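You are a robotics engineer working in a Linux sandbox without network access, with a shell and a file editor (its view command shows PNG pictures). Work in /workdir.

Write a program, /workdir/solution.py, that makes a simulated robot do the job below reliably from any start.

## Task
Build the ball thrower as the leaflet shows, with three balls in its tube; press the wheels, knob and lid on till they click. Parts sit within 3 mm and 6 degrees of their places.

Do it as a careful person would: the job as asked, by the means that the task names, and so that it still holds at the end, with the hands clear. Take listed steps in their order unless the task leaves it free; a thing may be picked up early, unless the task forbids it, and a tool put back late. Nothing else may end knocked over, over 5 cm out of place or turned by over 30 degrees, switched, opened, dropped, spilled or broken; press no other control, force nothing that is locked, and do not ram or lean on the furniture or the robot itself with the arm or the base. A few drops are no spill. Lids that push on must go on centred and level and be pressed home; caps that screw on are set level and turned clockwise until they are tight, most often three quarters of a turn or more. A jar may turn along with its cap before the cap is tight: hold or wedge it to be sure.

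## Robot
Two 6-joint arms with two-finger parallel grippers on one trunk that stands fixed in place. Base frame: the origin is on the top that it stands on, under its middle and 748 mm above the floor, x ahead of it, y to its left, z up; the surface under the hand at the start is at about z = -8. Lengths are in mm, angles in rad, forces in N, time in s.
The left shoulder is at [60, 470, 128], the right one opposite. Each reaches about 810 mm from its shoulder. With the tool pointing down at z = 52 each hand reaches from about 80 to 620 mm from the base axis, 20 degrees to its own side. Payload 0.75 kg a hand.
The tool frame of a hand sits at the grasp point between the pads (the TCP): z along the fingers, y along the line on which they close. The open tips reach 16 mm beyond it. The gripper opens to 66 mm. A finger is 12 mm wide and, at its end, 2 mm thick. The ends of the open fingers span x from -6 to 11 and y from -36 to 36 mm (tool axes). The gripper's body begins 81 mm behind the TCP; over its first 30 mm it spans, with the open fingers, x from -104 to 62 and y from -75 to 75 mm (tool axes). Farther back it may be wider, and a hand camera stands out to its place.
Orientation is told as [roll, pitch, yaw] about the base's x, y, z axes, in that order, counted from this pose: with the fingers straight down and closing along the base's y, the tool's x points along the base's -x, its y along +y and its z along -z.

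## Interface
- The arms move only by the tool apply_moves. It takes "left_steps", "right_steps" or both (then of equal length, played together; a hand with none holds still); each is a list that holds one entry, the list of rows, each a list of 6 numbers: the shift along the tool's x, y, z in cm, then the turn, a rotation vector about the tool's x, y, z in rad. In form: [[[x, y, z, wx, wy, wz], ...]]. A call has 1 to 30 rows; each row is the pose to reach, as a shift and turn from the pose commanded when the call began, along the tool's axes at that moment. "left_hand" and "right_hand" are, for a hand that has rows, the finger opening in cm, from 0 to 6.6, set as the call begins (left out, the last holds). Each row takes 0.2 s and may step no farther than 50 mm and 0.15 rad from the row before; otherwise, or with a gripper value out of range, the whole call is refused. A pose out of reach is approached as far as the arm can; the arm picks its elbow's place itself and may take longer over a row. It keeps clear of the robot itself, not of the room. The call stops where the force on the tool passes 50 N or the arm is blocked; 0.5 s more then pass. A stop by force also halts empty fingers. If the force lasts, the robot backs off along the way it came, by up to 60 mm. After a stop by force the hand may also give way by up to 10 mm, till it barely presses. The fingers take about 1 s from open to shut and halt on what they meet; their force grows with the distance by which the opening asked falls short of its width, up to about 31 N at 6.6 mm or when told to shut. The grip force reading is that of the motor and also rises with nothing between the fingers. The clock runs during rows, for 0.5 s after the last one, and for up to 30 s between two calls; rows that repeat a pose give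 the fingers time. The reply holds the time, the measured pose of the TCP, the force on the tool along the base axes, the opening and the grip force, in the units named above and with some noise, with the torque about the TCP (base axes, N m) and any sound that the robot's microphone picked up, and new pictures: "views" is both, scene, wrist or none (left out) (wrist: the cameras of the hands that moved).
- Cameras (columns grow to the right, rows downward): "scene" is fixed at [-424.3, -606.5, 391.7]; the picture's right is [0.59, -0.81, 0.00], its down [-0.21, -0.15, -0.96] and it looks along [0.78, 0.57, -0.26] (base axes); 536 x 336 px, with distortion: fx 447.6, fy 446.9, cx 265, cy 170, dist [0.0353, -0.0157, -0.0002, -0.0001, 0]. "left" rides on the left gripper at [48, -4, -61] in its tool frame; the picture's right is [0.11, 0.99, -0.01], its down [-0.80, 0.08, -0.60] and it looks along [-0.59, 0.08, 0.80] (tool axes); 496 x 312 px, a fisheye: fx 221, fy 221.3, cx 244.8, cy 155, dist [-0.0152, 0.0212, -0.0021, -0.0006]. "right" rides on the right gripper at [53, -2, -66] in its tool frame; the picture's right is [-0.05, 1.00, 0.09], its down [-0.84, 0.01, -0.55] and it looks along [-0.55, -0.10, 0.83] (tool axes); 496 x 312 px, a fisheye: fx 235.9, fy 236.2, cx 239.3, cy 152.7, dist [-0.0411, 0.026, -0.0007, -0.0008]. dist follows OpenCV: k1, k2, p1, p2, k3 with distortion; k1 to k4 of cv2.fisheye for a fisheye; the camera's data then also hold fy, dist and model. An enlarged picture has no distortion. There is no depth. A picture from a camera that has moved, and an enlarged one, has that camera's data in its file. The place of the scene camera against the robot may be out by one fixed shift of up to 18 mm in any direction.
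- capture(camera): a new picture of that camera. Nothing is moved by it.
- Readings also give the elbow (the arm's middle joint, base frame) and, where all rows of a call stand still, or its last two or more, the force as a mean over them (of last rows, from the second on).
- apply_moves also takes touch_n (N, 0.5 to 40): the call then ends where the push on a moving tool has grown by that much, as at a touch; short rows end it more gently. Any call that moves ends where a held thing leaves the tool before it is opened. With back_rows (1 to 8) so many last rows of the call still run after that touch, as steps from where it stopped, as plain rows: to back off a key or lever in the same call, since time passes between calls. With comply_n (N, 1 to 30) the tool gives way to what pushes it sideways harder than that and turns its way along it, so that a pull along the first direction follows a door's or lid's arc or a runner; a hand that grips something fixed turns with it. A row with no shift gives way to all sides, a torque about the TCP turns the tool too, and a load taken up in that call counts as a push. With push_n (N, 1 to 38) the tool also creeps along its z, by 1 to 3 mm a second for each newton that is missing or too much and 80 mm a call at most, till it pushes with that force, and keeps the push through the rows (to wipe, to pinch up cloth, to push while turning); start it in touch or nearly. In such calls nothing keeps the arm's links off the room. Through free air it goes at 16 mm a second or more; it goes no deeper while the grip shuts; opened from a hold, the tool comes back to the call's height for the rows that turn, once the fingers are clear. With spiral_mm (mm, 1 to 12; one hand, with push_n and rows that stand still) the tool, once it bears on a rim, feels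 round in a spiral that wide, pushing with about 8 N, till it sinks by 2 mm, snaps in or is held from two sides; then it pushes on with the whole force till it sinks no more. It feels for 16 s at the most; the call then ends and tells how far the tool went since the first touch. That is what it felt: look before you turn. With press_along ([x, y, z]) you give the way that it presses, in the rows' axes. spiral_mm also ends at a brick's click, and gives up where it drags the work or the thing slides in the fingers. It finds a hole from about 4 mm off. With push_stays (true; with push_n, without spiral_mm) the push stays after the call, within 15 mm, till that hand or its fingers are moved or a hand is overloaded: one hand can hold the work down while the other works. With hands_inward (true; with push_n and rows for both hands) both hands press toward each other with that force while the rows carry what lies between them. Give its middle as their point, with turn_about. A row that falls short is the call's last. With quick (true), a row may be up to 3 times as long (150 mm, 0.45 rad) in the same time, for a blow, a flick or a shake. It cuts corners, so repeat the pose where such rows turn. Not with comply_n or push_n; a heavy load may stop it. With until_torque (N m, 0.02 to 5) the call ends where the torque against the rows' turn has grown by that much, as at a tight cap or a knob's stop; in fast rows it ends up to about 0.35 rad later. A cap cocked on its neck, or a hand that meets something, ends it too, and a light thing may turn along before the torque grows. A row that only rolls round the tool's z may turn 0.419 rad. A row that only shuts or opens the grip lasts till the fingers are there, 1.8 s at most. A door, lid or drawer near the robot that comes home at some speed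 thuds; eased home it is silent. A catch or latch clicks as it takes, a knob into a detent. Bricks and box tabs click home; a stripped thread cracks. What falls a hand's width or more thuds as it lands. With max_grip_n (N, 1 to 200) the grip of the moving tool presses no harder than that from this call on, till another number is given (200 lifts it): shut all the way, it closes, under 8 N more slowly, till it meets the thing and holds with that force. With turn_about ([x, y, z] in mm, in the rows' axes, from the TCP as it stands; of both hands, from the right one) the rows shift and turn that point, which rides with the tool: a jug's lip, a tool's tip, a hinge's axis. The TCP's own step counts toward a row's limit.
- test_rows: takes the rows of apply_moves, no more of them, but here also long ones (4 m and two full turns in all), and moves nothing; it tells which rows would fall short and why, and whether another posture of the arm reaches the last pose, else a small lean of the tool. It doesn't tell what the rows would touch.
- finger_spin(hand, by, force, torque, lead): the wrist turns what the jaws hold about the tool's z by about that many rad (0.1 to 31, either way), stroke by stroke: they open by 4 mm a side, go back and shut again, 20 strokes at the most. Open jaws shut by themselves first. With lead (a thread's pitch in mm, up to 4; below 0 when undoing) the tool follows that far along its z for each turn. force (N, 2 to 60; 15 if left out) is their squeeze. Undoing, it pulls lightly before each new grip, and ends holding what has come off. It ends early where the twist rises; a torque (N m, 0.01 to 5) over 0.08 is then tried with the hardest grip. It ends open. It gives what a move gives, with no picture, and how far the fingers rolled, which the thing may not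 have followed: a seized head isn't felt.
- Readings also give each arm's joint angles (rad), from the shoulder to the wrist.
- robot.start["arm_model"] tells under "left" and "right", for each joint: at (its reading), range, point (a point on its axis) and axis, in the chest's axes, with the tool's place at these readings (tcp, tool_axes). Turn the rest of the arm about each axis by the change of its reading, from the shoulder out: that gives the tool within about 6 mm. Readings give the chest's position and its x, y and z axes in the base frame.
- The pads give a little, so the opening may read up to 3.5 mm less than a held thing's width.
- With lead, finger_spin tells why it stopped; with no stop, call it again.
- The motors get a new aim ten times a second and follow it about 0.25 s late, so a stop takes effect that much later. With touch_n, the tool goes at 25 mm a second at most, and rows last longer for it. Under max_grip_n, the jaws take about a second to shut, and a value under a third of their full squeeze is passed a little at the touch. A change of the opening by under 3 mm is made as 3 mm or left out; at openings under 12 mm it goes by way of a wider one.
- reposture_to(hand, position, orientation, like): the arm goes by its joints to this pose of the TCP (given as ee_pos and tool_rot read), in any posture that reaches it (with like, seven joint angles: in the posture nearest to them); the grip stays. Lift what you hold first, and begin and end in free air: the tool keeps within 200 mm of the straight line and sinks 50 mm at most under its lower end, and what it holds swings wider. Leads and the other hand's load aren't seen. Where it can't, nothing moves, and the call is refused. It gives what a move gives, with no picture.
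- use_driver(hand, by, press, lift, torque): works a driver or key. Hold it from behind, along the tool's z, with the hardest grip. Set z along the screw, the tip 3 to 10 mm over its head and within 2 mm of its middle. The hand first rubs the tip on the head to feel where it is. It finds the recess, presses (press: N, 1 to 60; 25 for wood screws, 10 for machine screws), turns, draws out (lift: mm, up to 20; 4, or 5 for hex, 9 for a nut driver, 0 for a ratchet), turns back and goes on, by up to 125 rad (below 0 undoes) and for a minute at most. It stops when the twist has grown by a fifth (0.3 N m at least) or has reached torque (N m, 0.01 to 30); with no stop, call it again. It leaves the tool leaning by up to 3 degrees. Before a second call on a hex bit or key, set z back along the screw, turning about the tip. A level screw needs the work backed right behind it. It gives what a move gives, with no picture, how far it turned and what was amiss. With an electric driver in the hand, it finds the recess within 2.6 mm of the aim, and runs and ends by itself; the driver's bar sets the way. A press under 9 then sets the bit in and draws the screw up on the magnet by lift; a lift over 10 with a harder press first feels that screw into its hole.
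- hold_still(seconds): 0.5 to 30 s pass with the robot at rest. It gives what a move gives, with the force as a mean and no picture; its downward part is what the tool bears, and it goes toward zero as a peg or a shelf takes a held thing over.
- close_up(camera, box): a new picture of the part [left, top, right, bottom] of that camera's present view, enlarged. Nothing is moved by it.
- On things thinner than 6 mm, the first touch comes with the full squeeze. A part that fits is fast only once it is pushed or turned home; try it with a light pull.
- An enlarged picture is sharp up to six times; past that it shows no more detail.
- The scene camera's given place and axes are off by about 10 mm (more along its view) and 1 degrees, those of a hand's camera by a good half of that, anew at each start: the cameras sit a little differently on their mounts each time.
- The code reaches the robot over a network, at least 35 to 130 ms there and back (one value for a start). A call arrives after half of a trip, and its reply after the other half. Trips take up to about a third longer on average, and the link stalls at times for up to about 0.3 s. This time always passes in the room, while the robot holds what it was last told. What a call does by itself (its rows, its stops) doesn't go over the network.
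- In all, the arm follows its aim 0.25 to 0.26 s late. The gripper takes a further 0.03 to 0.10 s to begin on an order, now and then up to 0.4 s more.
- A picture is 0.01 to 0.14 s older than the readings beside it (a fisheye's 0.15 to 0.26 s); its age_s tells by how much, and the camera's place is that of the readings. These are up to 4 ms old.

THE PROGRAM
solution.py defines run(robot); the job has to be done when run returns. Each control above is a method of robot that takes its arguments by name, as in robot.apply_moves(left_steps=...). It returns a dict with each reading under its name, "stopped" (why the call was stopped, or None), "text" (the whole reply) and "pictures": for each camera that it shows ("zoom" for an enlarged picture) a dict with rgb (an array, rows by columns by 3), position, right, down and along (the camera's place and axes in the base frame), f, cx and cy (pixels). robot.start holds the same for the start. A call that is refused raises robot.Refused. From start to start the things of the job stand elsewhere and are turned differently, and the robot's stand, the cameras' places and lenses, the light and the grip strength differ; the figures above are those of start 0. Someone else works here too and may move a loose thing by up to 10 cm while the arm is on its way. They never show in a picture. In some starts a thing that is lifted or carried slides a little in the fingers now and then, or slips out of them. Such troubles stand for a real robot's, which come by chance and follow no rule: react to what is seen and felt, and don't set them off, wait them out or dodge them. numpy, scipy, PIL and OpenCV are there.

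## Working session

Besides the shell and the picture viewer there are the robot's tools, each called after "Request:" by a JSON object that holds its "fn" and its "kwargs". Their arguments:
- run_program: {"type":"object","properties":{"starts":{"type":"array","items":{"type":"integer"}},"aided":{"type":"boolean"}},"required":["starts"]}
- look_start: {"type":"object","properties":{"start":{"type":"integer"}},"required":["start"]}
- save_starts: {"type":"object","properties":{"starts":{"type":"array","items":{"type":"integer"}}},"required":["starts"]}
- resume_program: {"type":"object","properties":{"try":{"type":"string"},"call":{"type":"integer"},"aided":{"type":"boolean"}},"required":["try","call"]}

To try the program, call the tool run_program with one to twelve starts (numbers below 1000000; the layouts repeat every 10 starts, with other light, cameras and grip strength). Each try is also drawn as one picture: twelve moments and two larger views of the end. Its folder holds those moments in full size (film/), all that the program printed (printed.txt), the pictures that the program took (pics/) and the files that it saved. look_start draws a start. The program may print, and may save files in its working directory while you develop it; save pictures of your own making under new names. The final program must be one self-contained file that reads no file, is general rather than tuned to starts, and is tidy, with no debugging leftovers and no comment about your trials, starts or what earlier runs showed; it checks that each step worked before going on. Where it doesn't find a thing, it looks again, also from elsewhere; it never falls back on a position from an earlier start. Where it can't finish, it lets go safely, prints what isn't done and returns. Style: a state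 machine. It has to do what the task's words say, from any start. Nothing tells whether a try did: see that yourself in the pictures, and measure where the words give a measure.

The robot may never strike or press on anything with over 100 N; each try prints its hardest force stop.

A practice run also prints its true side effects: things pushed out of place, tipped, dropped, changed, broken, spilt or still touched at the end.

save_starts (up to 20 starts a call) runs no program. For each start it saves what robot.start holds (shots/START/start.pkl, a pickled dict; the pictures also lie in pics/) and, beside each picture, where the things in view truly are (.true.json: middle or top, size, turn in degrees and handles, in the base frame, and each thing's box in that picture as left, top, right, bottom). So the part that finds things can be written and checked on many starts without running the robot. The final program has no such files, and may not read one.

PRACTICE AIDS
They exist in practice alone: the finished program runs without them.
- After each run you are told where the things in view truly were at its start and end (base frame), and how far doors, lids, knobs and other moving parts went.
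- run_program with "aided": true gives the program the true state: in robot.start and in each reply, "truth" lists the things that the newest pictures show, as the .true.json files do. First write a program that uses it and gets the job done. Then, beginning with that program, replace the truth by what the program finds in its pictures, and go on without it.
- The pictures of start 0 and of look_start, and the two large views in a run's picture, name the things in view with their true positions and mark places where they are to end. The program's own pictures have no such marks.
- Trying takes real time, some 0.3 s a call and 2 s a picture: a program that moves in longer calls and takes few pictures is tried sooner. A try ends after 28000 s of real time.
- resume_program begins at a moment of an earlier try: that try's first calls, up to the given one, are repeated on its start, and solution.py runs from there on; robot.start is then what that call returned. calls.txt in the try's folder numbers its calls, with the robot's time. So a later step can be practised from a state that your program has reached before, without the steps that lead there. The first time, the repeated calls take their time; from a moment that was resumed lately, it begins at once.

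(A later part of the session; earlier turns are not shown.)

```bash
cd /workdir; for d in runs/037*; do echo $d; cat $d/exp.txt; done | sed 's/\.0,/,/g; s/\.0\]/]/g'
```

```text
runs/037_start90
z -3 D 42.6 above 1.5 load 0.8 [4.0 4.4 -.9] [43, 43, 43]
0.0 -0.4/0.08 [3.1 .4 27]
0.5 0.5/0.08 [.7 -.4 3.6] [-.1 -.3 3.7] [43, 43, 43]
1.0 0.5/0.04 [.2 -.4 4.4] [-.1 -.4 4.1] [43, 43, 43]
1.5 1.7/0.08 [1.1 -.4 1.3] [1.6 .2 1.7] [43, 43, 43]
2.0 1.7/0.05 [.1 -.1 1.8] [-.3 -.0 2.4] [43, 43, 43]
2.5 2.6/0.06 [-1.8 -1.0 .3] [-2.1 -.8 -.1] [43, 43, 43]
3.0 2.6/0.04 [-1.0 -.1 -.2] [-.7 -.7 .3] [43, 43, 43]
3.5 3.5/0.26 [-.9 -.1 -3] [-.9 -.2 -2.7] [43, 43, 43]
4.0 4.0/1.42 [-.9 -1.0 -1] [-.6 -.0 -1.2] [43, 43, 43]
z 9 D 42.6 above 0.9 load 0.7 [6.6 2.2 11] [43, 43, 43]
0.0 0.0/0.22 [-.4 .8 -1.6] [-.0 1.0 -1] [43, 43, 43]
0.5 0.5/1.15 [-1.9 1.3 -1.2] [-1.7 1.3 -.8] [43, 43, 43]
runs/037_start92
z -3 D 38.1 above 0.1 load 2.2 [4.6 .6 -5.9] [38, 38, 38]
0.0 0.1/0.31 [.7 -2.0 8.5] [.9 -2.0 8.1] [38, 38, 38]
0.5 -0.3/0.47 [.2 -1.2 10.3] [-.1 -2.0 10] [38, 38, 38]
1.0 0.9/0.29 [.6 -2.2 5.5] [.4 -2.1 5.8] [38, 38, 38]
1.5 0.9/0.14 [4.1 -.7 28]
2.0 1.7/0.28 [2.3 -1.7 4.5] [2.3 -2.2 4.2] [38, 38, 38]
2.5 2.5/0.54 [3.6 -2.2 3.3] [3.5 -2.4 2.9] [38, 38, 38]
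3.0 2.5/0.61 [2.7 -1.7 3.3] [3.3 -2.0 3.7] [38, 38, 38]
3.5 3.7/0.49 [4.7 -1.6 .1] [4.7 -1.7 -.2] [38, 38, 38]
4.0 3.7/0.24 [3.8 -1.6 -.6] [3.6 -1.5 .1] [38, 38, 38]
z 9 D 38.1 above 1.5 load 2.3 [1.9 -1.7 7.9] [38, 38, 38]
0.0 -0.3/0.05 [2.8 -.7 25]
0.5 0.5/0.25 [.8 -.7 -1.5] [.3 -.2 -2.2] [38, 38, 38]
1.0 1.3/0.28 [2.8 -.1 -2.2] [2.2 .1 -2.4] [38, 38, 38]
1.5 1.8/1.34 [-.1 -.2 -1.9] [.3 -.1 -2.1] [38, 38, 38]
runs/037_start95
z -3 D 37.1 above 1.1 load 2.1 [.2 -.2 -1.9] [37, 37, 37]
0.0 -0.0/0.38 [5.0 .6 25]
0.5 -0.0/0.20 [2.1 -1.2 7.2] [1.6 -.8 7] [37, 37, 37]
1.0 0.7/0.91 [6.5 -.4 4] [6.5 -.5 4.2] [37, 37, 37]
1.5 1.1/0.05 [1.0 -1.2 3.5] [1.1 -1.3 3.5] [37, 37, 37]
2.0 1.8/0.74 [-2.4 -.7 1.5] [-2.4 -.6 1.6] [37, 37, 37]
2.5 1.8/0.41 [.3 -.8 1.5] [-.6 -1.0 2] [37, 37, 37]
3.0 2.9/0.49 [-1.3 -.6 .5] [-1.6 -1.4 -.2] [37, 37, 37]
3.5 3.6/0.66 [-.6 -1.0 -1.4] [-.7 -.5 -.8] [37, 37, 37]
4.0 2.9/0.08 [5.7 -2.8 28]
4.5 4.3/0.62 [-3.7 -.2 1.7] [-3.6 -.7 2.5] [37, 37, 37]
z 9 D 37.1 above 1.5 load 1.2 [1.1 -.6 10.1] [37, 37, 37]
0.0 0.4/0.40 [-1.0 -.2 -1.9] [-1.2 -.7 -2] [37, 37, 37]
0.5 0.4/0.36 [-.0 -.8 -2.2] [-.3 -.6 -2.7] [37, 37, 37]
1.0 1.1/0.28 [1.6 -1.1 -3] [1.0 -.7 -3] [37, 37, 37]
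runs/037_start96
z -3 D 38.2 above 0.3 load 1.3 [7.2 1.0 -5.9] [38, 38, 38]
0.0 0.2/0.03 [-2.2 -.8 6.7] [-1.9 -.6 7] [38, 38, 38]
0.5 0.3/0.06 [-2.4 -1.1 6.8] [-1.8 -1.5 6.3] [38, 38, 38]
1.0 1.2/0.08 [.4 -.8 4.6] [-.1 -.8 4.8] [38, 38, 38]
1.5 1.2/0.08 [-1.0 -1.5 4.3] [-1.6 -1.4 4.2] [38, 38, 38]
2.0 1.8/1.26 [-.4 -.6 2.4] [-.3 -1.3 2.7] [38, 38, 38]
z 9 D 38.2 above 0.9 load 1.7 [4.5 .0 7.1] [38, 38, 38]
0.0 0.1/0.25 [-.7 .1 -1.3] [-.6 .0 -2.1] [38, 38, 38]
0.5 0.1/0.47 [2.6 -.1 -.2] [2.7 -.3 -.8] [38, 38, 38]
1.0 2.8/1.84 [2.6 -.4 -1.4] [1.8 .1 -1.6] [38, 38, 38]
```

```bash
cd /workdir && ls src tmp && wc src/*.py && cat build.sh && cat src/e_arm.py
```

```text
src:
a_geom.py
b_vision.py
c_kit.py
d_kin.py
e_arm.py
f_find.py
g_plan.py
h_bench.py
i_job.py

tmp:
B.pkl
B3.pkl
F.pkl
ballw.py
basefit.py
basefit2.py
basefit3.py
cache
cal.pkl
cal10.pkl
cal13.pkl
cal2.py
cal20.pkl
cal21.pkl
cal22.pkl
cal23.pkl
cal25.pkl
cal26.pkl
cal27.pkl
cal28.pkl
cal29.pkl
cal4.pkl
calib.py
cols.pkl
dev.py
drops.pkl
drops.py
e1.py
e2.py
e3.py
e4.py
e5.py
ed.py
fingerfit.py
fingerfit2.py
guard.pkl
h1.txt
h2.txt
held1.py
held2.py
held_015_start30.pkl
held_015_start35.pkl
init.pkl
kin.py
label.py
layouts.py
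lefts.png
lg.sh
lid1.py
m.png
m1.py
meas.pkl
meas.py
mkresume.py
mont.py
o.png
o1.txt
o2.txt
partfit.py
plib.py
plot.py
press.py
rights.png
scenes.png
seated.py
settle.py
settle2.py
settle3.py
show.py
sq.sh
steps.py
stiff.py
sum.py
t1.py
t10.py
t11.py
t12.py
t13.py
t14.py
t15.py
t16.py
t17.py
t18.py
t19.py
t2.py
t20.py
t21.py
t22.py
t23.py
t24.py
t25.py
t26.py
t27.py
t28.py
t29.py
t3.py
t4.py
t5.py
t6.py
t7.py
t8.py
t9.py
t9.txt
t_base.py
t_hint.py
t_leaf.py
t_pal.py
t_parts.py
t_poise.py
t_poise2.py
t_s.py
tail_ball.py
tail_ball2.py
tail_drop.py
tail_exp.py
tail_exp2.py
tail_log.py
tail_poise.py
tail_probe.py
tail_res.py
tail_step.py
tail_survey.py
track.py
  266  1398 10954 src/a_geom.py
  182  1113  9508 src/b_vision.py
  150  1478  9629 src/c_kit.py
  156   985  8258 src/d_kin.py
  152   819  7176 src/e_arm.py
  268  1796 14068 src/f_find.py
  159   974  7658 src/g_plan.py
  191  1287 11217 src/h_bench.py
  388  2092 19718 src/i_job.py
 1912 11942 98186 total
#!/bin/sh
# usage: build.sh [tail files]   -> solution.py
cd /workdir && cat src/[a-y]_*.py "$@" > solution.py && python3 -c "import ast;ast.parse(open('solution.py').read())" && wc -l solution.py
# ---------------------------------------------------------------- moving a soft arm

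SLACK = np.array([2.8, 10.5, 5.5, 1.0, 1.5, 2.0]) / 1000
SPRING = np.array([67.0, 330.0, 240.0, 65.0, 110.0, 10.0]) * 1000
SAG = np.array([0, -0.01, 0, 0, 0, 0])
WIDE = 66.0


class Trouble(Exception):
    """A step did not work."""


class Arm:
    """Drives one arm by true poses. A joint rests short of its aim by its slack, plus a bias that is learnt on the way."""

    def __init__(self, robot, hand):
        self.robot, self.hand, self.chain = robot, hand, Chain(robot.start, hand)
        self.side, self.clicks, self.shunned, self.idle_load = np.sign(self.chain.shoulder[1]), 0, [], 1.5
        self.note(robot.start)
        self.restart()

    def note(self, reply):
        self.reply = reply
        self.read = self.chain.angles(read_pose(reply, self.hand))
        self.opening, self.load = reply[self.hand + "_grip_width"], reply[self.hand + "_force"][2]
        heard = "".join(line for line in reply.get("text", "").splitlines() if line.startswith("heard"))
        self.clicks += "snap" in heard or "click" in heard

    def restart(self):
        self.target, self.aim, self.bias, self.way = self.read, self.read, SAG.copy(), np.zeros(6)

    @property
    def angles(self):
        return self.read + self.chain.offsets

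    @property
    def tool(self):
        return self.chain.tool(self.angles)

    def touches(self, force=3.5):
        return self.load > self.idle_load + force

    def rows(self, aims):
        steps = [inverse(self.chain.tool(self.aim)) @ self.chain.tool(aim) for aim in aims]
        return {self.hand + "_steps": [[np.r_[step[:3, 3] / 10, turn_vector(step[:3, :3])].tolist() for step in steps]]}

    def play(self, aims, **options):
        path = [self.aim]
        for aim in aims:
            step = gap(self.chain.tool(aim), self.chain.tool(path[-1]))
            path += list(np.linspace(path[-1], aim, int(max(norm(step[:3]) / 42, norm(step[3:]) / 0.12)) + 2)[1:])
        for first in range(1, len(path), 20):
            batch = path[first:first + 20]
            self.note(self.robot.apply_moves(**self.rows(batch), **options))
            self.aim = batch[-1]
            if self.reply["stopped"] or "out of reach" in self.reply["text"] or np.abs(self.aim - self.read).max() > 0.2:
                self.restart()
                raise Trouble(f"the {self.hand} arm stopped: {self.reply['stopped'] or 'out of reach'}")

    def crowding(self, tool, opening):
        """The cost of a pose so near the arm's own foot that the robot may refuse it."""
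        if STAND.distance(apply(tool, hand_points(opening))).min() > 55:
            return 0
        if abs(self.opening - opening) > 3:
            self.grip(opening)
        for margin, cost in ((14, 0), (9, 3), (4, 12)):
            nearer = shifted(tool, margin * unit((self.chain.shoulder - tool[:3, 3]) * (1, 1, 0)))
            aims = [self.chain.readings(raised(nearer, height)) + SAG for height in (110, -6)]
            text = self.robot.test_rows(**self.rows(aims))["text"]
            if "body" not in text and "no clear posture" not in text:
                return cost
        return np.inf

    def glide(self, targets):
        """Passes through these joint readings and rests at the last."""
        aims, mark, self.target = [], self.target, targets[-1]
        for target in targets:
            moved = np.abs(target - mark) > 0.0012
            self.way, mark = np.where(moved, np.sign(target - mark), self.way), np.where(moved, target, mark)
            aims.append(target + self.bias + self.way * SLACK)
        self.play(aims + aims[-1:])

    def move(self, *goals, stride=30.0):
        """Goes through free air on straight lines, and on again where it has come to rest off the last goal."""
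        for _ in range(3):
            starts, self.target = (self.tool,) + goals, self.read
            self.glide(np.vstack([self.chain.line(start, goal, stride) for start, goal in zip(starts, goals)]))
            if self.load > 12:
                return
            self.bias, self.idle_load, goals = self.bias + self.target - self.read, max(self.load, 1.5), goals[-1:]
            if norm(gap(self.tool, goals[0])[:3]) < 5:
                return

    def grip(self, opening, rows=4):
        self.play([self.aim] * rows, **{self.hand + "_hand": min(opening, WIDE) / 10})

    def pinch(self, width):
        """Closes a little farther at each try, till the fingers just hold a thing that a firm grip would dent."""
        for opening in np.arange(width - 0.5, width - 7, -0.4):
            self.grip(width + 4, 2)
            with contextlib.suppress(Trouble):
                self.grip(opening, 1)
            if np.mean([self.robot.hold_still(seconds=0.5)[self.hand + "_grasp_force"] for _ in range(5)]) > 0.7:
                return

    def picture(self):
        return self.robot.capture(camera=self.hand)["pictures"][self.hand]

    def look(self):
        self.play([self.aim])
        return Shot(self.picture(), self.chain, self.read, self.opening)

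    def miss(self, goal, point):
        """How far a point that rides with the tool lies from its place at the goal: x, y, z and yaw."""
        return np.r_[apply(self.tool, point) - apply(goal, point), gap(self.tool, goal)[5]]

    def trim(self, point, miss):
        """Lets the wrist make up for this sideways miss of the point."""
        slopes = self.chain.jacobian(self.angles, apply(self.tool, point))[[0, 1, 5], 3:]
        self.bias[3:] -= np.clip(np.linalg.solve(slopes, miss[[0, 1, 3]]), -0.01, 0.01)

    def sink(self, goal, *heights):
        self.glide([self.chain.readings(raised(goal, height)) for height in heights])

    def hover(self, goal, point, height):
        """Comes down to this height over the goal, so that every joint has taken up its slack for the way on."""
        self.move(raised(goal, height + 8), stride=12)
        for attempt in range(7):
            self.sink(goal, height + 8, height + 8, height + 4, height)
            miss = self.miss(goal, point)
            if self.touches() or (norm(miss[:2]) < 0.8 + 0.1 * attempt and abs(miss[2]) < 2):
                return
            self.bias = self.bias + 0.6 * (self.target - self.read)

    def lower(self, goal, point, entry, floor, force=3.5):
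        """Feels its way down to the floor, most gently near the entry; gives the point's height over the goal."""
        height = entry + 3
        while True:
            height = max(height - (2.5 if height > entry - 4 else 5), min(floor, height - 2))
            self.sink(goal, height)
            above = self.miss(goal, point)[2]
            if above < floor + 2 or above - height > (2.5 if self.touches(force) else 24):
                return above

    def push(self, goal, point, force):
        """Aims at the goal as if a load of this force bore up on the point."""
        angles = self.chain.angles(goal)
        self.target = angles - self.chain.offsets
        aim = self.target + self.bias + self.way * SLACK - force * self.chain.jacobian(angles, apply(goal, point))[2] / SPRING
        self.play([(self.aim + aim) / 2, aim, aim])
```

```bash
cd /workdir && cat src/c_kit.py && cat src/i_job.py
```

```text
# ---------------------------------------------------------------- the kit, at the scale of a 40 mm ball

DECK = 30.0
LEAFLET_SLOPE = 0.566
PINCH = np.array([1.0, 0.0, 9.0])
TIPS = np.array([2.0, 0.0, 16.0])


def base_solids():
    signs = list(itertools.product((-1, 1), repeat=2))
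    plate = Hull([(sx * (128.3 + r * np.cos(a)), sy * (93.2 + r * np.sin(a)), z) for sx, sy in signs
                  for a in (0, np.pi / 4, np.pi / 2) for z, r in ((2.4, 3), (5.5, 6.1), (26.9, 6.1), (DECK, 3))], "blue")
    outlet = Hull([(x, 20.9 * np.cos(a), 83.7 + 20.9 * np.sin(a)) for a in np.arange(20) * np.pi / 10
                   for x in (-58, -56.7)], "black")
    solids = [plate, outlet, box(-88, 0, 62, 62, 25, 108, "blue", 3.1), collar(-88, 0, 25.6, 108, 125, 4.35),
              Lathe([(22.8, 108, "mirror"), (22.8, 108.3, "mirror"), (0, 108.3)], -88, 0),
              box(-75, 66, 60, 28, 29, 30.3, "brown"),
              Lathe([(6.8, DECK, "steel"), (6.8, 33.5, "steel"), (3, 33.5, "steel"), (3, 44.6, "steel"), (0, 44.6)], -20, -68)]
    solids += fence(10, 0, 121, 35.1, DECK, 38.1, 3.2) + fence(100.7, 0, 35.6, 41, DECK, 38.4, 3.2)
    solids += fence(-90, -70, 49, 28.9, DECK, 39.7, 3.2)
    for side in (-1, 1):
        solids += fence(40, side * 87, 31, 9, DECK, 40.4, 3.2) + [collar(40, side * 47, 17.8, DECK, 47.2, 3.65)]
    return solids


BASE_BULK = [box(0, 0, 269, 198.6, 2, DECK, "blue"), box(-88, 0, 62, 62, DECK, 108, "blue"),
             Lathe([(30, 108, "black"), (30, 125, "black"), (23, 125, "mirror"), (0, 125)], -88, 0)]


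def finger_tips(opening):
    """The front part of both fingers in the tool's frame, as exactly as the camera sees it."""
    sections = ((16, (-3.2, 6.86), (0.5, 2.13)), (-30, (-18.68, 16.44), (4.47, 21.04)))
    return [Hull([(x, side * (opening / 2 + y), z) for z, xs, ys in sections for x in xs for y in ys], "finger")
            for side in (-1, 1)]


def finger_covers(opening):
    """Both fingers whole, a little too large: what they hide is never matched."""
    sections = ((17, (-5, 8), (-0.5, 3.5)), (-30, (-21, 18), (3, 22)), (-50, (-28, 24), (4, 24)), (-75, (-25, 25), (5, 23)))
    return [Hull([(x, side * (opening / 2 + y), z) for z, xs, ys in sections for x in xs for y in ys], "finger")
            for side in (-1, 1)]


@functools.lru_cache(None)
def hand_points(opening):
    """Points over the outside of the hand, in the tool's frame."""
    fingers = [(x, side * (opening / 2 + y), z) for side in (-1, 1)
               for z, xs, ys in ((16, (-4, 7), (0, 3)), (2, (-8, 10), (1, 8)), (-14, (-13, 0, 13), (15,)),
                                 (-30, (-19, 0, 17), (21,)), (-50, (-28, 0, 24), (5, 24)))
               for x in xs for y in ys]
    blocks = (((-22, 22), range(-75, 76, 25), (-72,)), ((42, 64), (-18, 18), (-60,)), ((-110, -85, -60), (-25, 0, 25), (-90,)),
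              ((-110, -35, 62), (-35, 35), (-130,)), ((-35, 35), (-75, 75), (-105,)), ((-40, 40), (-40, 40), (-170, -220)))
    return np.array(fingers + [point for block in blocks for point in itertools.product(*block)], float)


def disc(radius, height, bevel, paint, underside=()):
    return Lathe([*underside, (radius, 0, paint), (radius, height - bevel, paint), (radius - bevel, height, paint), (0, height)])


class Kind:
    """A kind of part.

    grips: points to pinch, each with the yaws of the hand that suit it.
    marks: paints by which it is found, each at a height, of a width and in a ring of a radius.
    rests: for each other face that it can lie on, the way from there up to its middle.
    pivots: further grips for turning it over, each a point, a turn of the hand and a width.
    """

    def __init__(self, name, size, symmetry, solids, grips, marks, rests=(), pivots=(), creases=False):
        self.name, self.size, self.solids, self.pivots = name, np.array(size, float), solids, list(pivots)
        self.grips = [(point, UP * yaw, np.abs(turn(UP * yaw)[:, 1]) @ size) for point, yaws in grips for yaw in yaws]
        self.marks, self.creases, paint = marks, creases, marks[0][0]
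        self.rests, self.round = np.array([UP * size[2] / 2, *rests]), symmetry == ROUND
        self.turns = np.array([flat_pose(0, 0, 0, 2 * np.pi * n / symmetry) for n in range(symmetry)])
        self.bulk = [disc(size[0] / 2, size[2], 1, paint) if self.round else box(0, 0, *size[:2], 0, size[2], paint)]

    def poses(self, spot, rest, scale, step):
        """The distinct poses, a step of yaw apart, in which it rests on this face at a spot."""
        tipped = pose(spot + UP * norm(rest) * scale, unit(np.cross(rest + (1e-6, 0, 0), UP)) * np.arccos(unit(rest)[2]))
        span = 2 * np.pi if norm(rest[:2]) else step if self.round else 2 * np.pi / len(self.turns)
        return [nudged(tipped, np.r_[0, 0, 0, UP * yaw]) @ pose(-self.rests[0] * scale) for yaw in np.arange(0, span, step)]


ROUND = 24
ALONG, ACROSS = (0.0,), (np.pi / 2,)
CHUTE = Kind("chute", (120, 34, 38.5), 2,
             [Hull([(x, y, z) for x in (-60, 60) for y, z in ((0, 0), (side, 0), (side, 38.5), (0, 31.2))], "white")
              for side in (-17, 17)],
             [((x, 0, 22), ALONG) for x in (0, -20, 20)], [("white", 34, 34, 0)], [(60, 0, 0), (0, 17, 0), (0, 0, -19.2)],
             [((20, 0, 19.2), (side * np.pi / 2, 0, 0), 38.5) for side in (-1, 1)], creases=True)
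MOTOR = Kind("motor", (35, 35, 60), ROUND,
             [Lathe([(0, 0, "steel"), (17.3, 0, "steel"), (17.3, 20.3, "black"), (17.3, 34.8, "steel"), (17.3, 38.2, "steel"),
                     (15.8, 39.7, "steel"), (7.9, 39.7, "brass"), (7.9, 42.8, "brass"), (3.9, 42.8, "steel"),
                     (3.9, 60, "steel"), (0, 60)])],
             [((0, 0, 31), ALONG)], [("black", 28, 24, 14), ("brass", 42, 14, 0)], [(17.3, 0, 0)], creases=True)
WHEEL = Kind("wheel", (56, 56, 18), ROUND,
             [Lathe([(0, -0.2, "black"), (5.4, -0.2, "white"), (17, -0.2, "green"), (26.1, 0, "green"), (28, 1.9, "green"),
                     (28, 16.1, "green"), (26.1, 18, "green"), (17, 18.2, "white"), (5.4, 18.2, "black"), (0, 18.2)])],
             [((0, 0, 10.5), ALONG)], [("green", 14, 20, 23)], [(28, 0, 0)])
RAMP = Kind("ramp", (32, 39.5, 54), 1,
            [Hull([(x, y, z) for y in (-19.7, 19.7) for x, z in ((-16, 0), (16, 0), (16, 54.2), (12.2, 54), (-16, 30.8))],
                  "orange")],
            [((2, 0, 25), (0, np.pi)), ((0, 0, 20), (np.pi / 2, -np.pi / 2))], [("orange", 25, 50, 0)],
            [(16, 0, 0), (-16, 0, 0), (0, 19.7, 0), (0, -19.7, 0), (8.3, 0, -10.1)], creases=True)
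GUARD = Kind("guard", (30, 182, 87), 2,
             [box(0, 0, 30, 182, 80, 87, "red", 1.2)] + [box(0, y, 30, 8, 0, 81, "red", 1.2) for y in (-87, 87)],
             [((0, y, 78), ACROSS) for y in (0, -25, 25)], [("red", 84, 45, 0)], [(15, 0, 0), (0, 0, -43.5)],
             [((0, y, 34), (0, 0, 0), 8) for y in (-87, 87)])
KNOB = Kind("knob", (28, 28, 20), ROUND, [disc(14, 20, 1.8, "white", [(0, 0, "black"), (3.2, 0, "white")])],
            [((0, 0, 11), ALONG)], [("white", 19, 28, 0)], [(14, 0, 0), (0, 0, -10)])
BATTERY = Kind("battery", (48, 28, 52), 2,
               [box(0, 0, 48, 28, 0, 52, "black", 2),
                Hull([(sx * x, sy * y, z) for sx in (-1, 1) for sy in (-1, 1) for x, y in ((24.2, 12.2), (22.2, 14.2))
                      for z in (36.5, 43.5)], "yellow")],
               [((0, 0, 34), ALONG + ACROSS), ((-13, 0, 34), ALONG), ((13, 0, 34), ALONG)],
               [("black", 50, 40, 0), ("yellow", 40, 14, 20)], [(24, 0, 0), (0, 14, 0), (0, 0, -26)])
TUBE = Kind("tube", (49, 49, 130), ROUND,
            [Lathe([(24.4, 0, "glass"), (24.4, 21.5, "ring"), (24.4, 26, "glass"), (24.4, 104, "ring"), (24.4, 108.5, "glass"),
                    (24.4, 130)])],
            [((0, 0, 112), ALONG)], [("ring", 106, 5, 24.4), ("ring", 24, 5, 24.4)], [(24.4, 0, 0)])
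BALL = Kind("ball", (40, 40, 40), ROUND, [Sphere(20, "yellow")], [((0, 0, 20), ALONG)], [("yellow", 28, 40, 0)])
LID = Kind("lid", (57, 57, 18.3), ROUND, [disc(28.5, 18.3, 1.6, "blue", [(0, 15, "blue"), (24.7, 15, "blue"), (24.7, 0, "blue")])],
           [((0, 0, 10.5), ALONG)], [("blue", 14, 57, 0)], [(28.5, 0, 0), (0, 0, -9.2)])
HOLDER = Kind("holder", (210, 52, 14), 2, [box(0, 0, 198, 50, 0, 8, "wood")], [], [("wood", 8, 60, 0)])

STAND = Body([disc(54, 55, 1, "steel"),
              Hull([(x + lean, y, z) for lean, z in ((0, 0), (-70, 450)) for x in (-60, 28) for y in (-28, 28)], "steel")]
             + [solid for y in (-470, 470)
                for solid in (box(10, y, 304, 204, -20, 2, "black"), box(15, y, 235, 146, 0, 68, "black"),
                              Lathe([(52, 0, "black"), (52, 150, "black"), (0, 150)], 60, y))], np.eye(4))


class Step:
    """One part to fit: its seat on the base, how far above it is let go, how far above that it first touches."""

    def __init__(self, kind, seat, entry, clicks=False, fall=0.0):
        self.kind, self.seat, self.entry, self.clicks, self.fall = kind, np.array(seat, float), entry, clicks, fall
        self.fast, self.doubted = not clicks, False


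def leaflet_steps():
    return ([Step(CHUTE, (10, 0, DECK), 8)]
            + [Step(MOTOR, (40, y, DECK), 17) for y in (47, -47)]
            + [Step(WHEEL, (40, y, 73.3), 16.5, clicks=True) for y in (47, -47)]
            + [Step(RAMP, (101.3, 0, DECK), 8.5), Step(GUARD, (40, 0, DECK), 10.5),
               Step(KNOB, (-20, -68, 33.5), 11, clicks=True), Step(BATTERY, (-90, -70, DECK), 10), Step(TUBE, (-88, 0, 108), 17)]
            + [Step(BALL, (-88, 0, z), 6, fall=233 - z) for z in (108, 148, 188)]
            + [Step(LID, (-88, 0, 223), 15, clicks=True)])


# ---------------------------------------------------------------- the job, as a state machine

VIEWPOINTS = [(300, 470, -1.57), (170, 370, -0.8), (420, 370, -1.9), (290, 300, -1.3), (130, 230, -0.35),
              (380, 210, -2.1), (170, 90, -0.5), (300, 130, -1.4), (250, 60, 0.1)]
CEILING = 340
PATIENCE = 7
MOST_GRASPS = 16


class Job:
    """Each state is a method that gives the next state, or raises Trouble."""

    def __init__(self, robot):
        self.robot = robot
        self.arms = [Arm(robot, hand) for hand in ("left", "right")]
        self.bench = Bench(self.arms)
        self.todo, self.calibrated, self.stale, self.mislaid = leaflet_steps(), False, True, False
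        self.rounds = self.setbacks = self.grasps = 0
        self.arm = self.thing = self.hold = self.held = self.origin = self.place = self.turned = self.clicks = None

    def run(self):
        state = self.survey
        while state:
            try:
                state = state()
            except (Trouble, self.robot.Refused, ValueError, cv2.error) as trouble:
                print("Trouble:", trouble)
                self.setbacks += 1
                state = self.recover if self.setbacks <= PATIENCE else self.finish if self.setbacks <= PATIENCE + 3 else None
        print("Not done: " + ", ".join(step.kind.name for step in self.todo) if self.todo else "The ball thrower is built.")

    # ---- helpers

    @property
    def step(self):
        return self.todo[0]

    def travel(self, arm, goal):
        points, load = hand_points(arm.opening), self.thing if arm is self.arm and self.held is not None else None
        if load:
            points = np.r_[points, apply(self.held, load.skin)]
        stride = 30 if not load else 8 if load.kind is BALL else 16
        arm.move(*route(arm, goal, points, self.bench.obstacles(load), self.bench.table), stride=stride)

    def park(self, arm):
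        goal = tool_pose((300, arm.side * 470, 250), -arm.side * np.pi / 2)
        if norm(gap(goal, arm.tool) * (1, 1, 1, 100, 100, 100)) > 30:
            self.travel(arm, goal)

    def clear_of_things(self, goal, room):
        while clearance(apply(goal, hand_points(WIDE)), self.bench.obstacles()) < room and goal[2, 3] < CEILING:
            goal = raised(goal, 20)
        return goal

    def withdraw(self):
        self.arm.move(self.arm.chain.within_reach(self.clear_of_things(self.arm.tool, 10)))

    def viewpoints(self, arm):
        """Poses to look over the table from, other ones in each round and always well above the things."""
        aside = 40 * min(self.rounds, 1) * np.array([np.cos(2.4 * self.rounds), np.sin(2.4 * self.rounds)])
        for x, y, yaw in VIEWPOINTS:
            goal = tool_pose((x + aside[0], arm.side * (y + aside[1]), 250 if y > 150 else 215), arm.side * (yaw + aside[0] / 100))
            goal = self.clear_of_things(goal, 35)
            if goal[2, 3] < CEILING:
                yield arm.chain.within_reach(goal)

    def over_thing(self, height):
        """A pose this far above the chosen thing from which the camera has it well in view."""
        tool = raised(self.thing.frame @ self.hold.frame, self.finger_depth() + height)
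        if not self.thing.fallen:
            return tool
        return self.arm.chain.within_reach(self.clear_of_things(tool_pose(tool[:3, 3], np.arctan2(-tool[0, 1], tool[1, 1])), 8))

    def look_round(self, thing, sides=(-2.3, -0.8, 0.8, 2.3)):
        """Pictures of a thing from near by; a ball is seen more from the side, since the tube's wall mirrors it upward."""
        arm, other = sorted(self.arms, key=lambda arm: norm(arm.chain.shoulder - thing.middle))
        self.park(other)
        outward, back, shots = thing.middle - arm.chain.shoulder, 95 if thing.kind is BALL else 45, []
        for yaw in np.arctan2(outward[1], outward[0]) + np.array(sides):
            spot = (*thing.middle[:2] - back * np.array([np.cos(yaw), np.sin(yaw)]), thing.heights.max() + 45)
            goal = arm.chain.within_reach(self.clear_of_things(tool_pose(spot, yaw), 25))
            if arm.chain.leeway(goal) > 0.1 and not arm.crowding(goal, WIDE):
                self.travel(arm, goal)
                shots.append(arm.look())
        return shots

    def look_over(self, height):
        """Pictures of the chosen thing from this far above its grip; the long guard is also seen from across."""
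        arm, above, points, obstacles = self.arm, self.over_thing(height), hand_points(WIDE), self.bench.obstacles()
        arm.move(above)
        shots = [arm.look()]
        for angle in (1.57, -1.57, 1.1, -1.1) if self.thing.kind is GUARD else ():
            sweep = np.array([nudged(above, np.r_[UP * 25, UP * angle * share]) for share in np.linspace(0, 1, 6)])
            if arm.chain.leeway(sweep).min() > 0.1 and clearance(carried(sweep, points), obstacles).min() > 15:
                arm.move(sweep[0], sweep[-1])
                shots.append(arm.look())
                arm.move(sweep[0])
                break
        return shots

    def holding(self):
        """Whether the thing is in the fingers; a ball is held so lightly that only the camera can tell."""
        arm, thing = self.arm, self.thing
        if thing.kind is BALL:
            shots, ball, others = [arm.look()], thing.at(arm.tool @ self.held), self.bench.backdrop(thing)
            Fit(shots, ball, stiffness(3, 0.001), others, (12, 6, 3, 2))
            return agreement(shots, ball, others) > 0.5
        return 0.6 * self.hold.width < arm.opening < self.hold.width + 4

    def take_hold(self):
        self.held = inverse(self.arm.tool) @ self.thing.frame
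        self.hold = Hold(inverse(self.held), self.hold.width)

    def inspect_load(self, fresh=False):
        """Looks at how the thing sits in the fingers; once gripped, it can only slide down or swing about the pads."""
        arm, thing, others = self.arm, self.thing, self.bench.backdrop(self.thing)
        shot = arm.look()
        if not self.holding():
            raise Trouble(f"the {thing.kind.name} is not in the fingers")
        thing.frame = arm.tool @ self.held
        prior = stiffness((0.8, 0.5, 2), (0.005, 0.008, 0.001), arm.tool) if fresh else stiffness((0.15, 0.15, 3), 0.001)
        fit = Fit([shot], thing, prior, others, (12, 6, 3, 2), anchor=arm.tool @ inverse(self.hold.frame))
        if fit.share < 0.5 and thing.kind is not BALL:
            swung, score = find_swing(shot, thing, arm.tool, others), agreement([shot], thing, others)
            if swung.share > fit.share + 0.2 and agreement([shot], thing.at(swung.frame), others) > max(score, 0.45):
                thing.frame, fresh = swung.frame, True
        self.held = inverse(arm.tool) @ thing.frame
        if fresh:
            self.take_hold()
        return shot

    def sight_seat(self):
        """Where the held part has to go, as its own hand's camera sees it."""
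        base, kind = self.bench.sight(self.inspect_load()), self.step.kind
        if not base:
            raise Trouble("the base is not where it was")
        if tilt_of(self.thing.frame) > 0.15:
            raise Trouble(f"the {kind.name} has swung in the fingers")
        seat = raised(base.frame @ pose(self.step.seat * base.scale) @ self.turned, self.step.fall * base.scale)
        return flat_pose(*seat[:3, 3], yaw_of(self.thing.frame if kind.round else seat))

    def work_down(self, goal, point):
        """Eases a part that has entered its socket down, with a little wiggling; tells whether it has reached its seat."""
        arm, play, seat = self.arm, 3.5 if self.step.clicks else 2.0, self.sight_seat()
        above = self.thing.frame[2, 3] - seat[2, 3]
        if above > play:
            goal = raised(goal, arm.miss(goal, point)[2] - above)
            for attempt in range(10):
                wiggle = np.array([0.8 * np.cos(2.4 * attempt), 0.8 * np.sin(2.4 * attempt), 0, 0, 0, 0.006 * (-1) ** attempt])
                arm.sink(nudged(goal, min(attempt, 3) * wiggle), arm.miss(goal, point)[2] - (5 if arm.touches() else 9))
                if arm.miss(goal, point)[2] < play:
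                    break
            seat = self.sight_seat()
        rim = apply(self.thing.frame, self.thing.skin[::2])
        return self.thing.frame[2, 3] - seat[2, 3] < play + 1.5 and np.ptp(rim[:, 2]) < 7

    def let_go(self):
        """Opens the fingers and draws them off: upward, or along themselves where the part overhangs them."""
        arm, thing = self.arm, self.thing
        arm.move(arm.tool)
        thing.frame, self.held = arm.tool @ self.held, None
        arm.grip(self.hold.opening)
        rise = np.array([raised(arm.tool, height) for height in range(0, 100, 4)])
        way = UP if clearance(carried(rise, hand_points(self.hold.width + 16)), [thing]).min() > 0 else -arm.tool[:3, 2]
        arm.move(shifted(arm.tool, way * (self.finger_depth() + 12)), stride=8)

    def finger_depth(self):
        return self.thing.heights.max() - apply(self.thing.frame @ self.hold.frame, TIPS)[2]

    def tick_off(self, thing):
        self.bench.loose.remove(thing)
        self.bench.fitted.append(self.todo.pop(0))
        self.setbacks, self.grasps, self.stale = 0, 0, not self.todo

    def audit(self, shots):
        """Takes up again the steps whose parts have been knocked out of their seats; a motor shows by its wheel."""
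        fitted = self.bench.fitted
        for step in fitted[::-1]:
            hidden = step.kind is MOTOR and any(other.kind is WHEEL and other.seat[1] == step.seat[1] for other in fitted)
            if not (step.doubted or hidden or self.bench.still_sits(shots, step)):
                print(f"The {step.kind.name} does not seem to be in its seat any more.")
                fitted.remove(step)
                self.todo.insert(0, step)
                step.doubted = self.mislaid = True

    # ---- states

    def survey(self):
        bench, shots = self.bench, []
        for arm in self.arms:
            self.park(arm)
            arm.grip(WIDE)
        for arm in self.arms:
            mounted = self.calibrated
            for goal in self.viewpoints(arm):
                mounted = mounted or arm.chain.find_camera(arm.picture(), arm.opening)
                self.travel(arm, goal)
                shots.append(arm.look())
            self.park(arm)
        self.rounds += 1
        if not (bench.relocate(shots) if self.calibrated else bench.calibrate(shots)):
            raise Trouble("the base was not found")
        self.calibrated, self.stale = True, False
        self.audit(shots)
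        bench.find_parts(shots, [HOLDER] + [step.kind for step in self.todo])
        return functools.partial(self.search, shots) if self.mislaid and self.todo else self.choose

    def search(self, shots):
        bench, kind, self.mislaid = self.bench, self.step.kind, False
        wanted, found = sum(step.kind is kind for step in self.todo), []
        suspects = bench.suspects(shots, self.step)[:wanted + 3]
        bench.loose = [thing for thing in bench.loose if thing.kind is not kind] + suspects
        others, sure = bench.backdrop(*suspects), SURE_NEAR.get(kind, 0.6) * min(1, 1.2 - 0.07 * self.setbacks)
        for suspect in suspects:
            near = self.look_round(suspect) if len(found) < wanted else []
            score, thing = identify(near, suspect, bench.table, others) if near else (0, None)
            if score > sure and all(other.bulk.distance(thing.middle) > 5 for other in found):
                found.append(bench.orient(thing))
        bench.loose = [thing for thing in bench.loose if thing.kind is not kind] + found
        return self.choose

    def choose(self):
        if not (self.todo or self.stale) or self.setbacks >= PATIENCE or self.grasps >= MOST_GRASPS:
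            return self.finish
        if self.stale:
            return self.survey
        bench, kind = self.bench, self.step.kind
        if not bench.of_kind(kind):
            raise Trouble(f"no {kind.name} was found")
        for thing in bench.of_kind(kind):
            if bench.is_home(thing, self.step):
                self.tick_off(thing)
                return self.choose
        cost, legs = bench.plan(self.step)
        if cost > HOPELESS:
            raise Trouble(f"there is no way to bring the {kind.name} to its place")
        leg, (arm, hold, first, last) = legs[0], legs[0].choice
        self.arm, self.hold, self.thing = self.arms[arm], leg.start.holds[hold], leg.start.thing
        self.thing.frame, goal = leg.start.frames[first], leg.goal.frames[last]
        self.place = goal if len(legs) > 1 or self.thing.fallen else None
        self.turned = flat_pose(0, 0, 0, yaw_of(goal) - yaw_of(bench.base.frame))
        return self.approach

    def approach(self):
        arm, thing, kind = self.arm, self.thing, self.thing.kind
        others = self.bench.backdrop(thing)
        self.park(next(other for other in self.arms if other is not arm))
        arm.grip(WIDE if thing.fallen else self.hold.opening, 1)
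        self.travel(arm, self.over_thing(45))
        yaws = (0,) if kind.round and not thing.fallen else (0, -0.12, 0.12)
        score, seen = match([arm.look()], thing, [nudged(thing.frame, np.r_[0, 0, 0, UP * yaw]) for yaw in yaws], others, 24)
        for _ in range(3 if score > 0.6 * SURE[kind] else 0):
            thing.frame, before = seen.frame, seen.middle
            shots = self.look_over(14)
            fit = Fit(shots, seen, seen.prior(8, 0.1), others, (14, 8, 4, 2))
            if agreement(shots[-1:], seen, others) < 0.7 * SURE[kind]:
                break
            if norm(seen.middle - before) < 3 and fit.share > 0.42:
                thing.frame = seen.frame
                return self.grasp
        raise Trouble(f"the {kind.name} is not where it was")

    def grasp(self):
        arm, thing = self.arm, self.thing
        goal, depth = thing.frame @ self.hold.frame, self.finger_depth()
        self.origin, self.grasps = thing.at(thing.frame), self.grasps + 1
        arm.shunned.append(goal)
        if thing.fallen:
            arm.grip(self.hold.opening, 1)
            self.travel(arm, raised(goal, depth + 12))
        arm.hover(goal, PINCH, depth + 4)
        if arm.lower(goal, PINCH, depth, 0, force=7) > (7 if thing.fallen else 4):
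            raise Trouble(f"the fingers did not get round the {thing.kind.name}")
        if thing.kind is BALL:
            arm.pinch(self.hold.width)
        else:
            arm.grip(0, 7)
        askew = gap(inverse(goal) @ arm.tool, np.eye(4)) * (1, 0, 1, 0, 1, 0)
        self.hold = Hold(self.hold.frame @ pose(askew[:3], askew[3:]), self.hold.width)
        self.held, self.clicks = inverse(self.hold.frame), arm.clicks
        if not self.holding():
            raise Trouble(f"the fingers missed the {thing.kind.name}")
        arm.shunned.pop()
        arm.move(raised(arm.tool, 30), stride=12)
        self.inspect_load(fresh=True)
        return self.seat if self.place is None else self.set_down

    def set_down(self):
        arm, goal, point = self.arm, self.place @ inverse(self.held), self.held[:3, 3]
        self.travel(arm, raised(goal, 35))
        if arm.lower(goal, point, 30, 8, force=11) < 10:
            arm.lower(goal, point, 5, -8)
        self.let_go()
        self.thing.frame, self.thing.propped = self.place, self.thing.propped and self.place is self.origin.frame
        self.withdraw()
        return self.choose

    def seat(self):
        arm, step, bench = self.arm, self.step, self.bench
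        entry, step.fast = step.entry * bench.scale, not step.clicks
        self.travel(arm, raised(bench.seat(step) @ self.turned, step.fall * bench.scale + entry + 30) @ inverse(self.held))
        seat, searches = self.sight_seat(), {}
        for _ in range(9):
            arm.move(raised(seat, entry + 12) @ inverse(self.held))
            seat = self.sight_seat()
            search = searches.setdefault(self.hold, SocketSearch(step.kind, arm.tool))
            for peck in range(4):
                x, y, yaw = search.best()
                goal, point = nudged(seat, np.array([x, y, 0, 0, 0, yaw])) @ inverse(self.held), self.held[:3, 3]
                if peck:
                    arm.sink(goal, entry + 12, entry + 8, entry + 4)
                else:
                    arm.hover(goal, point, entry + 4)
                entered = arm.lower(goal, point, entry, 0 if step.fall else -3) < entry - 3.5
                if entered and (step.fall or self.work_down(goal, point)):
                    self.let_go()
                    return self.press if step.clicks else self.check
                miss = arm.miss(goal, point)
                search.rule_out(miss[[0, 1, 3]] + (x, y, yaw))
                arm.sink(goal, entry + 4, entry + 12)
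                arm.trim(point, 0.5 * miss)
        arm.shunned.append(seat @ inverse(self.held))
        raise Trouble(f"the {step.kind.name} does not go in")

    def press(self):
        arm, kind = self.arm, self.step.kind
        if arm.clicks == self.clicks:
            arm.grip(0.45 * self.hold.width)
            if arm.opening > 0.7 * self.hold.width:
                arm.grip(self.hold.opening)
                raise Trouble(f"the fingers are not clear of the {kind.name}")
            goal = shifted(arm.tool, self.thing.world(UP * kind.size[2]) - apply(arm.tool, TIPS))
            arm.hover(goal, TIPS, 6)
            arm.lower(goal, TIPS, 2, -3)
            touch = arm.tool
            for force in range(10, 62, 5):
                arm.push(touch, TIPS, force)
                if arm.clicks > self.clicks or arm.load > 39:
                    break
            arm.push(touch, TIPS, 0)
            arm.move(raised(touch, 20))
            arm.grip(self.hold.opening, 1)
        if arm.clicks == self.clicks:
            raise Trouble(f"the {kind.name} did not click")
        self.step.fast = True
        return self.check

    def check(self):
        thing, step, bench = self.thing, self.step, self.bench
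        for height, side in ((25, 0), (50, 0.9), (75, -0.9)):
            thing.frame = bench.seat(step) @ self.turned
            shots = self.look_round(thing, [side]) if step.fall else self.look_over(height)
            if shots and all(bench.sits(shot, step, thing, SURE[step.kind] * (1 if step.fall else 0.6)) for shot in shots):
                self.tick_off(thing)
                self.withdraw()
                return self.choose
        raise Trouble(f"the {step.kind.name} does not sit in its place")

    def recover(self):
        arm, thing, self.stale = self.arm, self.thing, True
        self.mislaid |= self.setbacks > 1
        if self.held is not None:
            arm.play([arm.aim] * 3)
            thing.frame = arm.tool @ self.held
            lost = arm.opening < 3 or thing.kind is BALL and not self.holding()
            if lost or thing.heights.min() < self.origin.heights.min() + 6:
                self.held, self.mislaid = None, True
                arm.grip(self.hold.opening)
        if arm and arm.tool[2, 3] < 300:
            arm.move(arm.chain.within_reach(raised(arm.tool, 50)), stride=15)
        if self.held is None:
            return self.choose
        thing.frame = arm.tool @ self.held
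        self.take_hold()
        self.place = self.bench.resting_place(arm, thing, self.hold, self.origin)
        return self.set_down

    def finish(self):
        if self.held is not None:
            depth = self.thing.at(self.arm.tool @ self.held).heights.min() - self.bench.table
            self.arm.lower(raised(self.arm.tool, -depth), PINCH, depth - 3, -6)
            self.let_go()
        for arm in self.arms:
            self.park(arm)


def run(robot):
    Job(robot).run()
```

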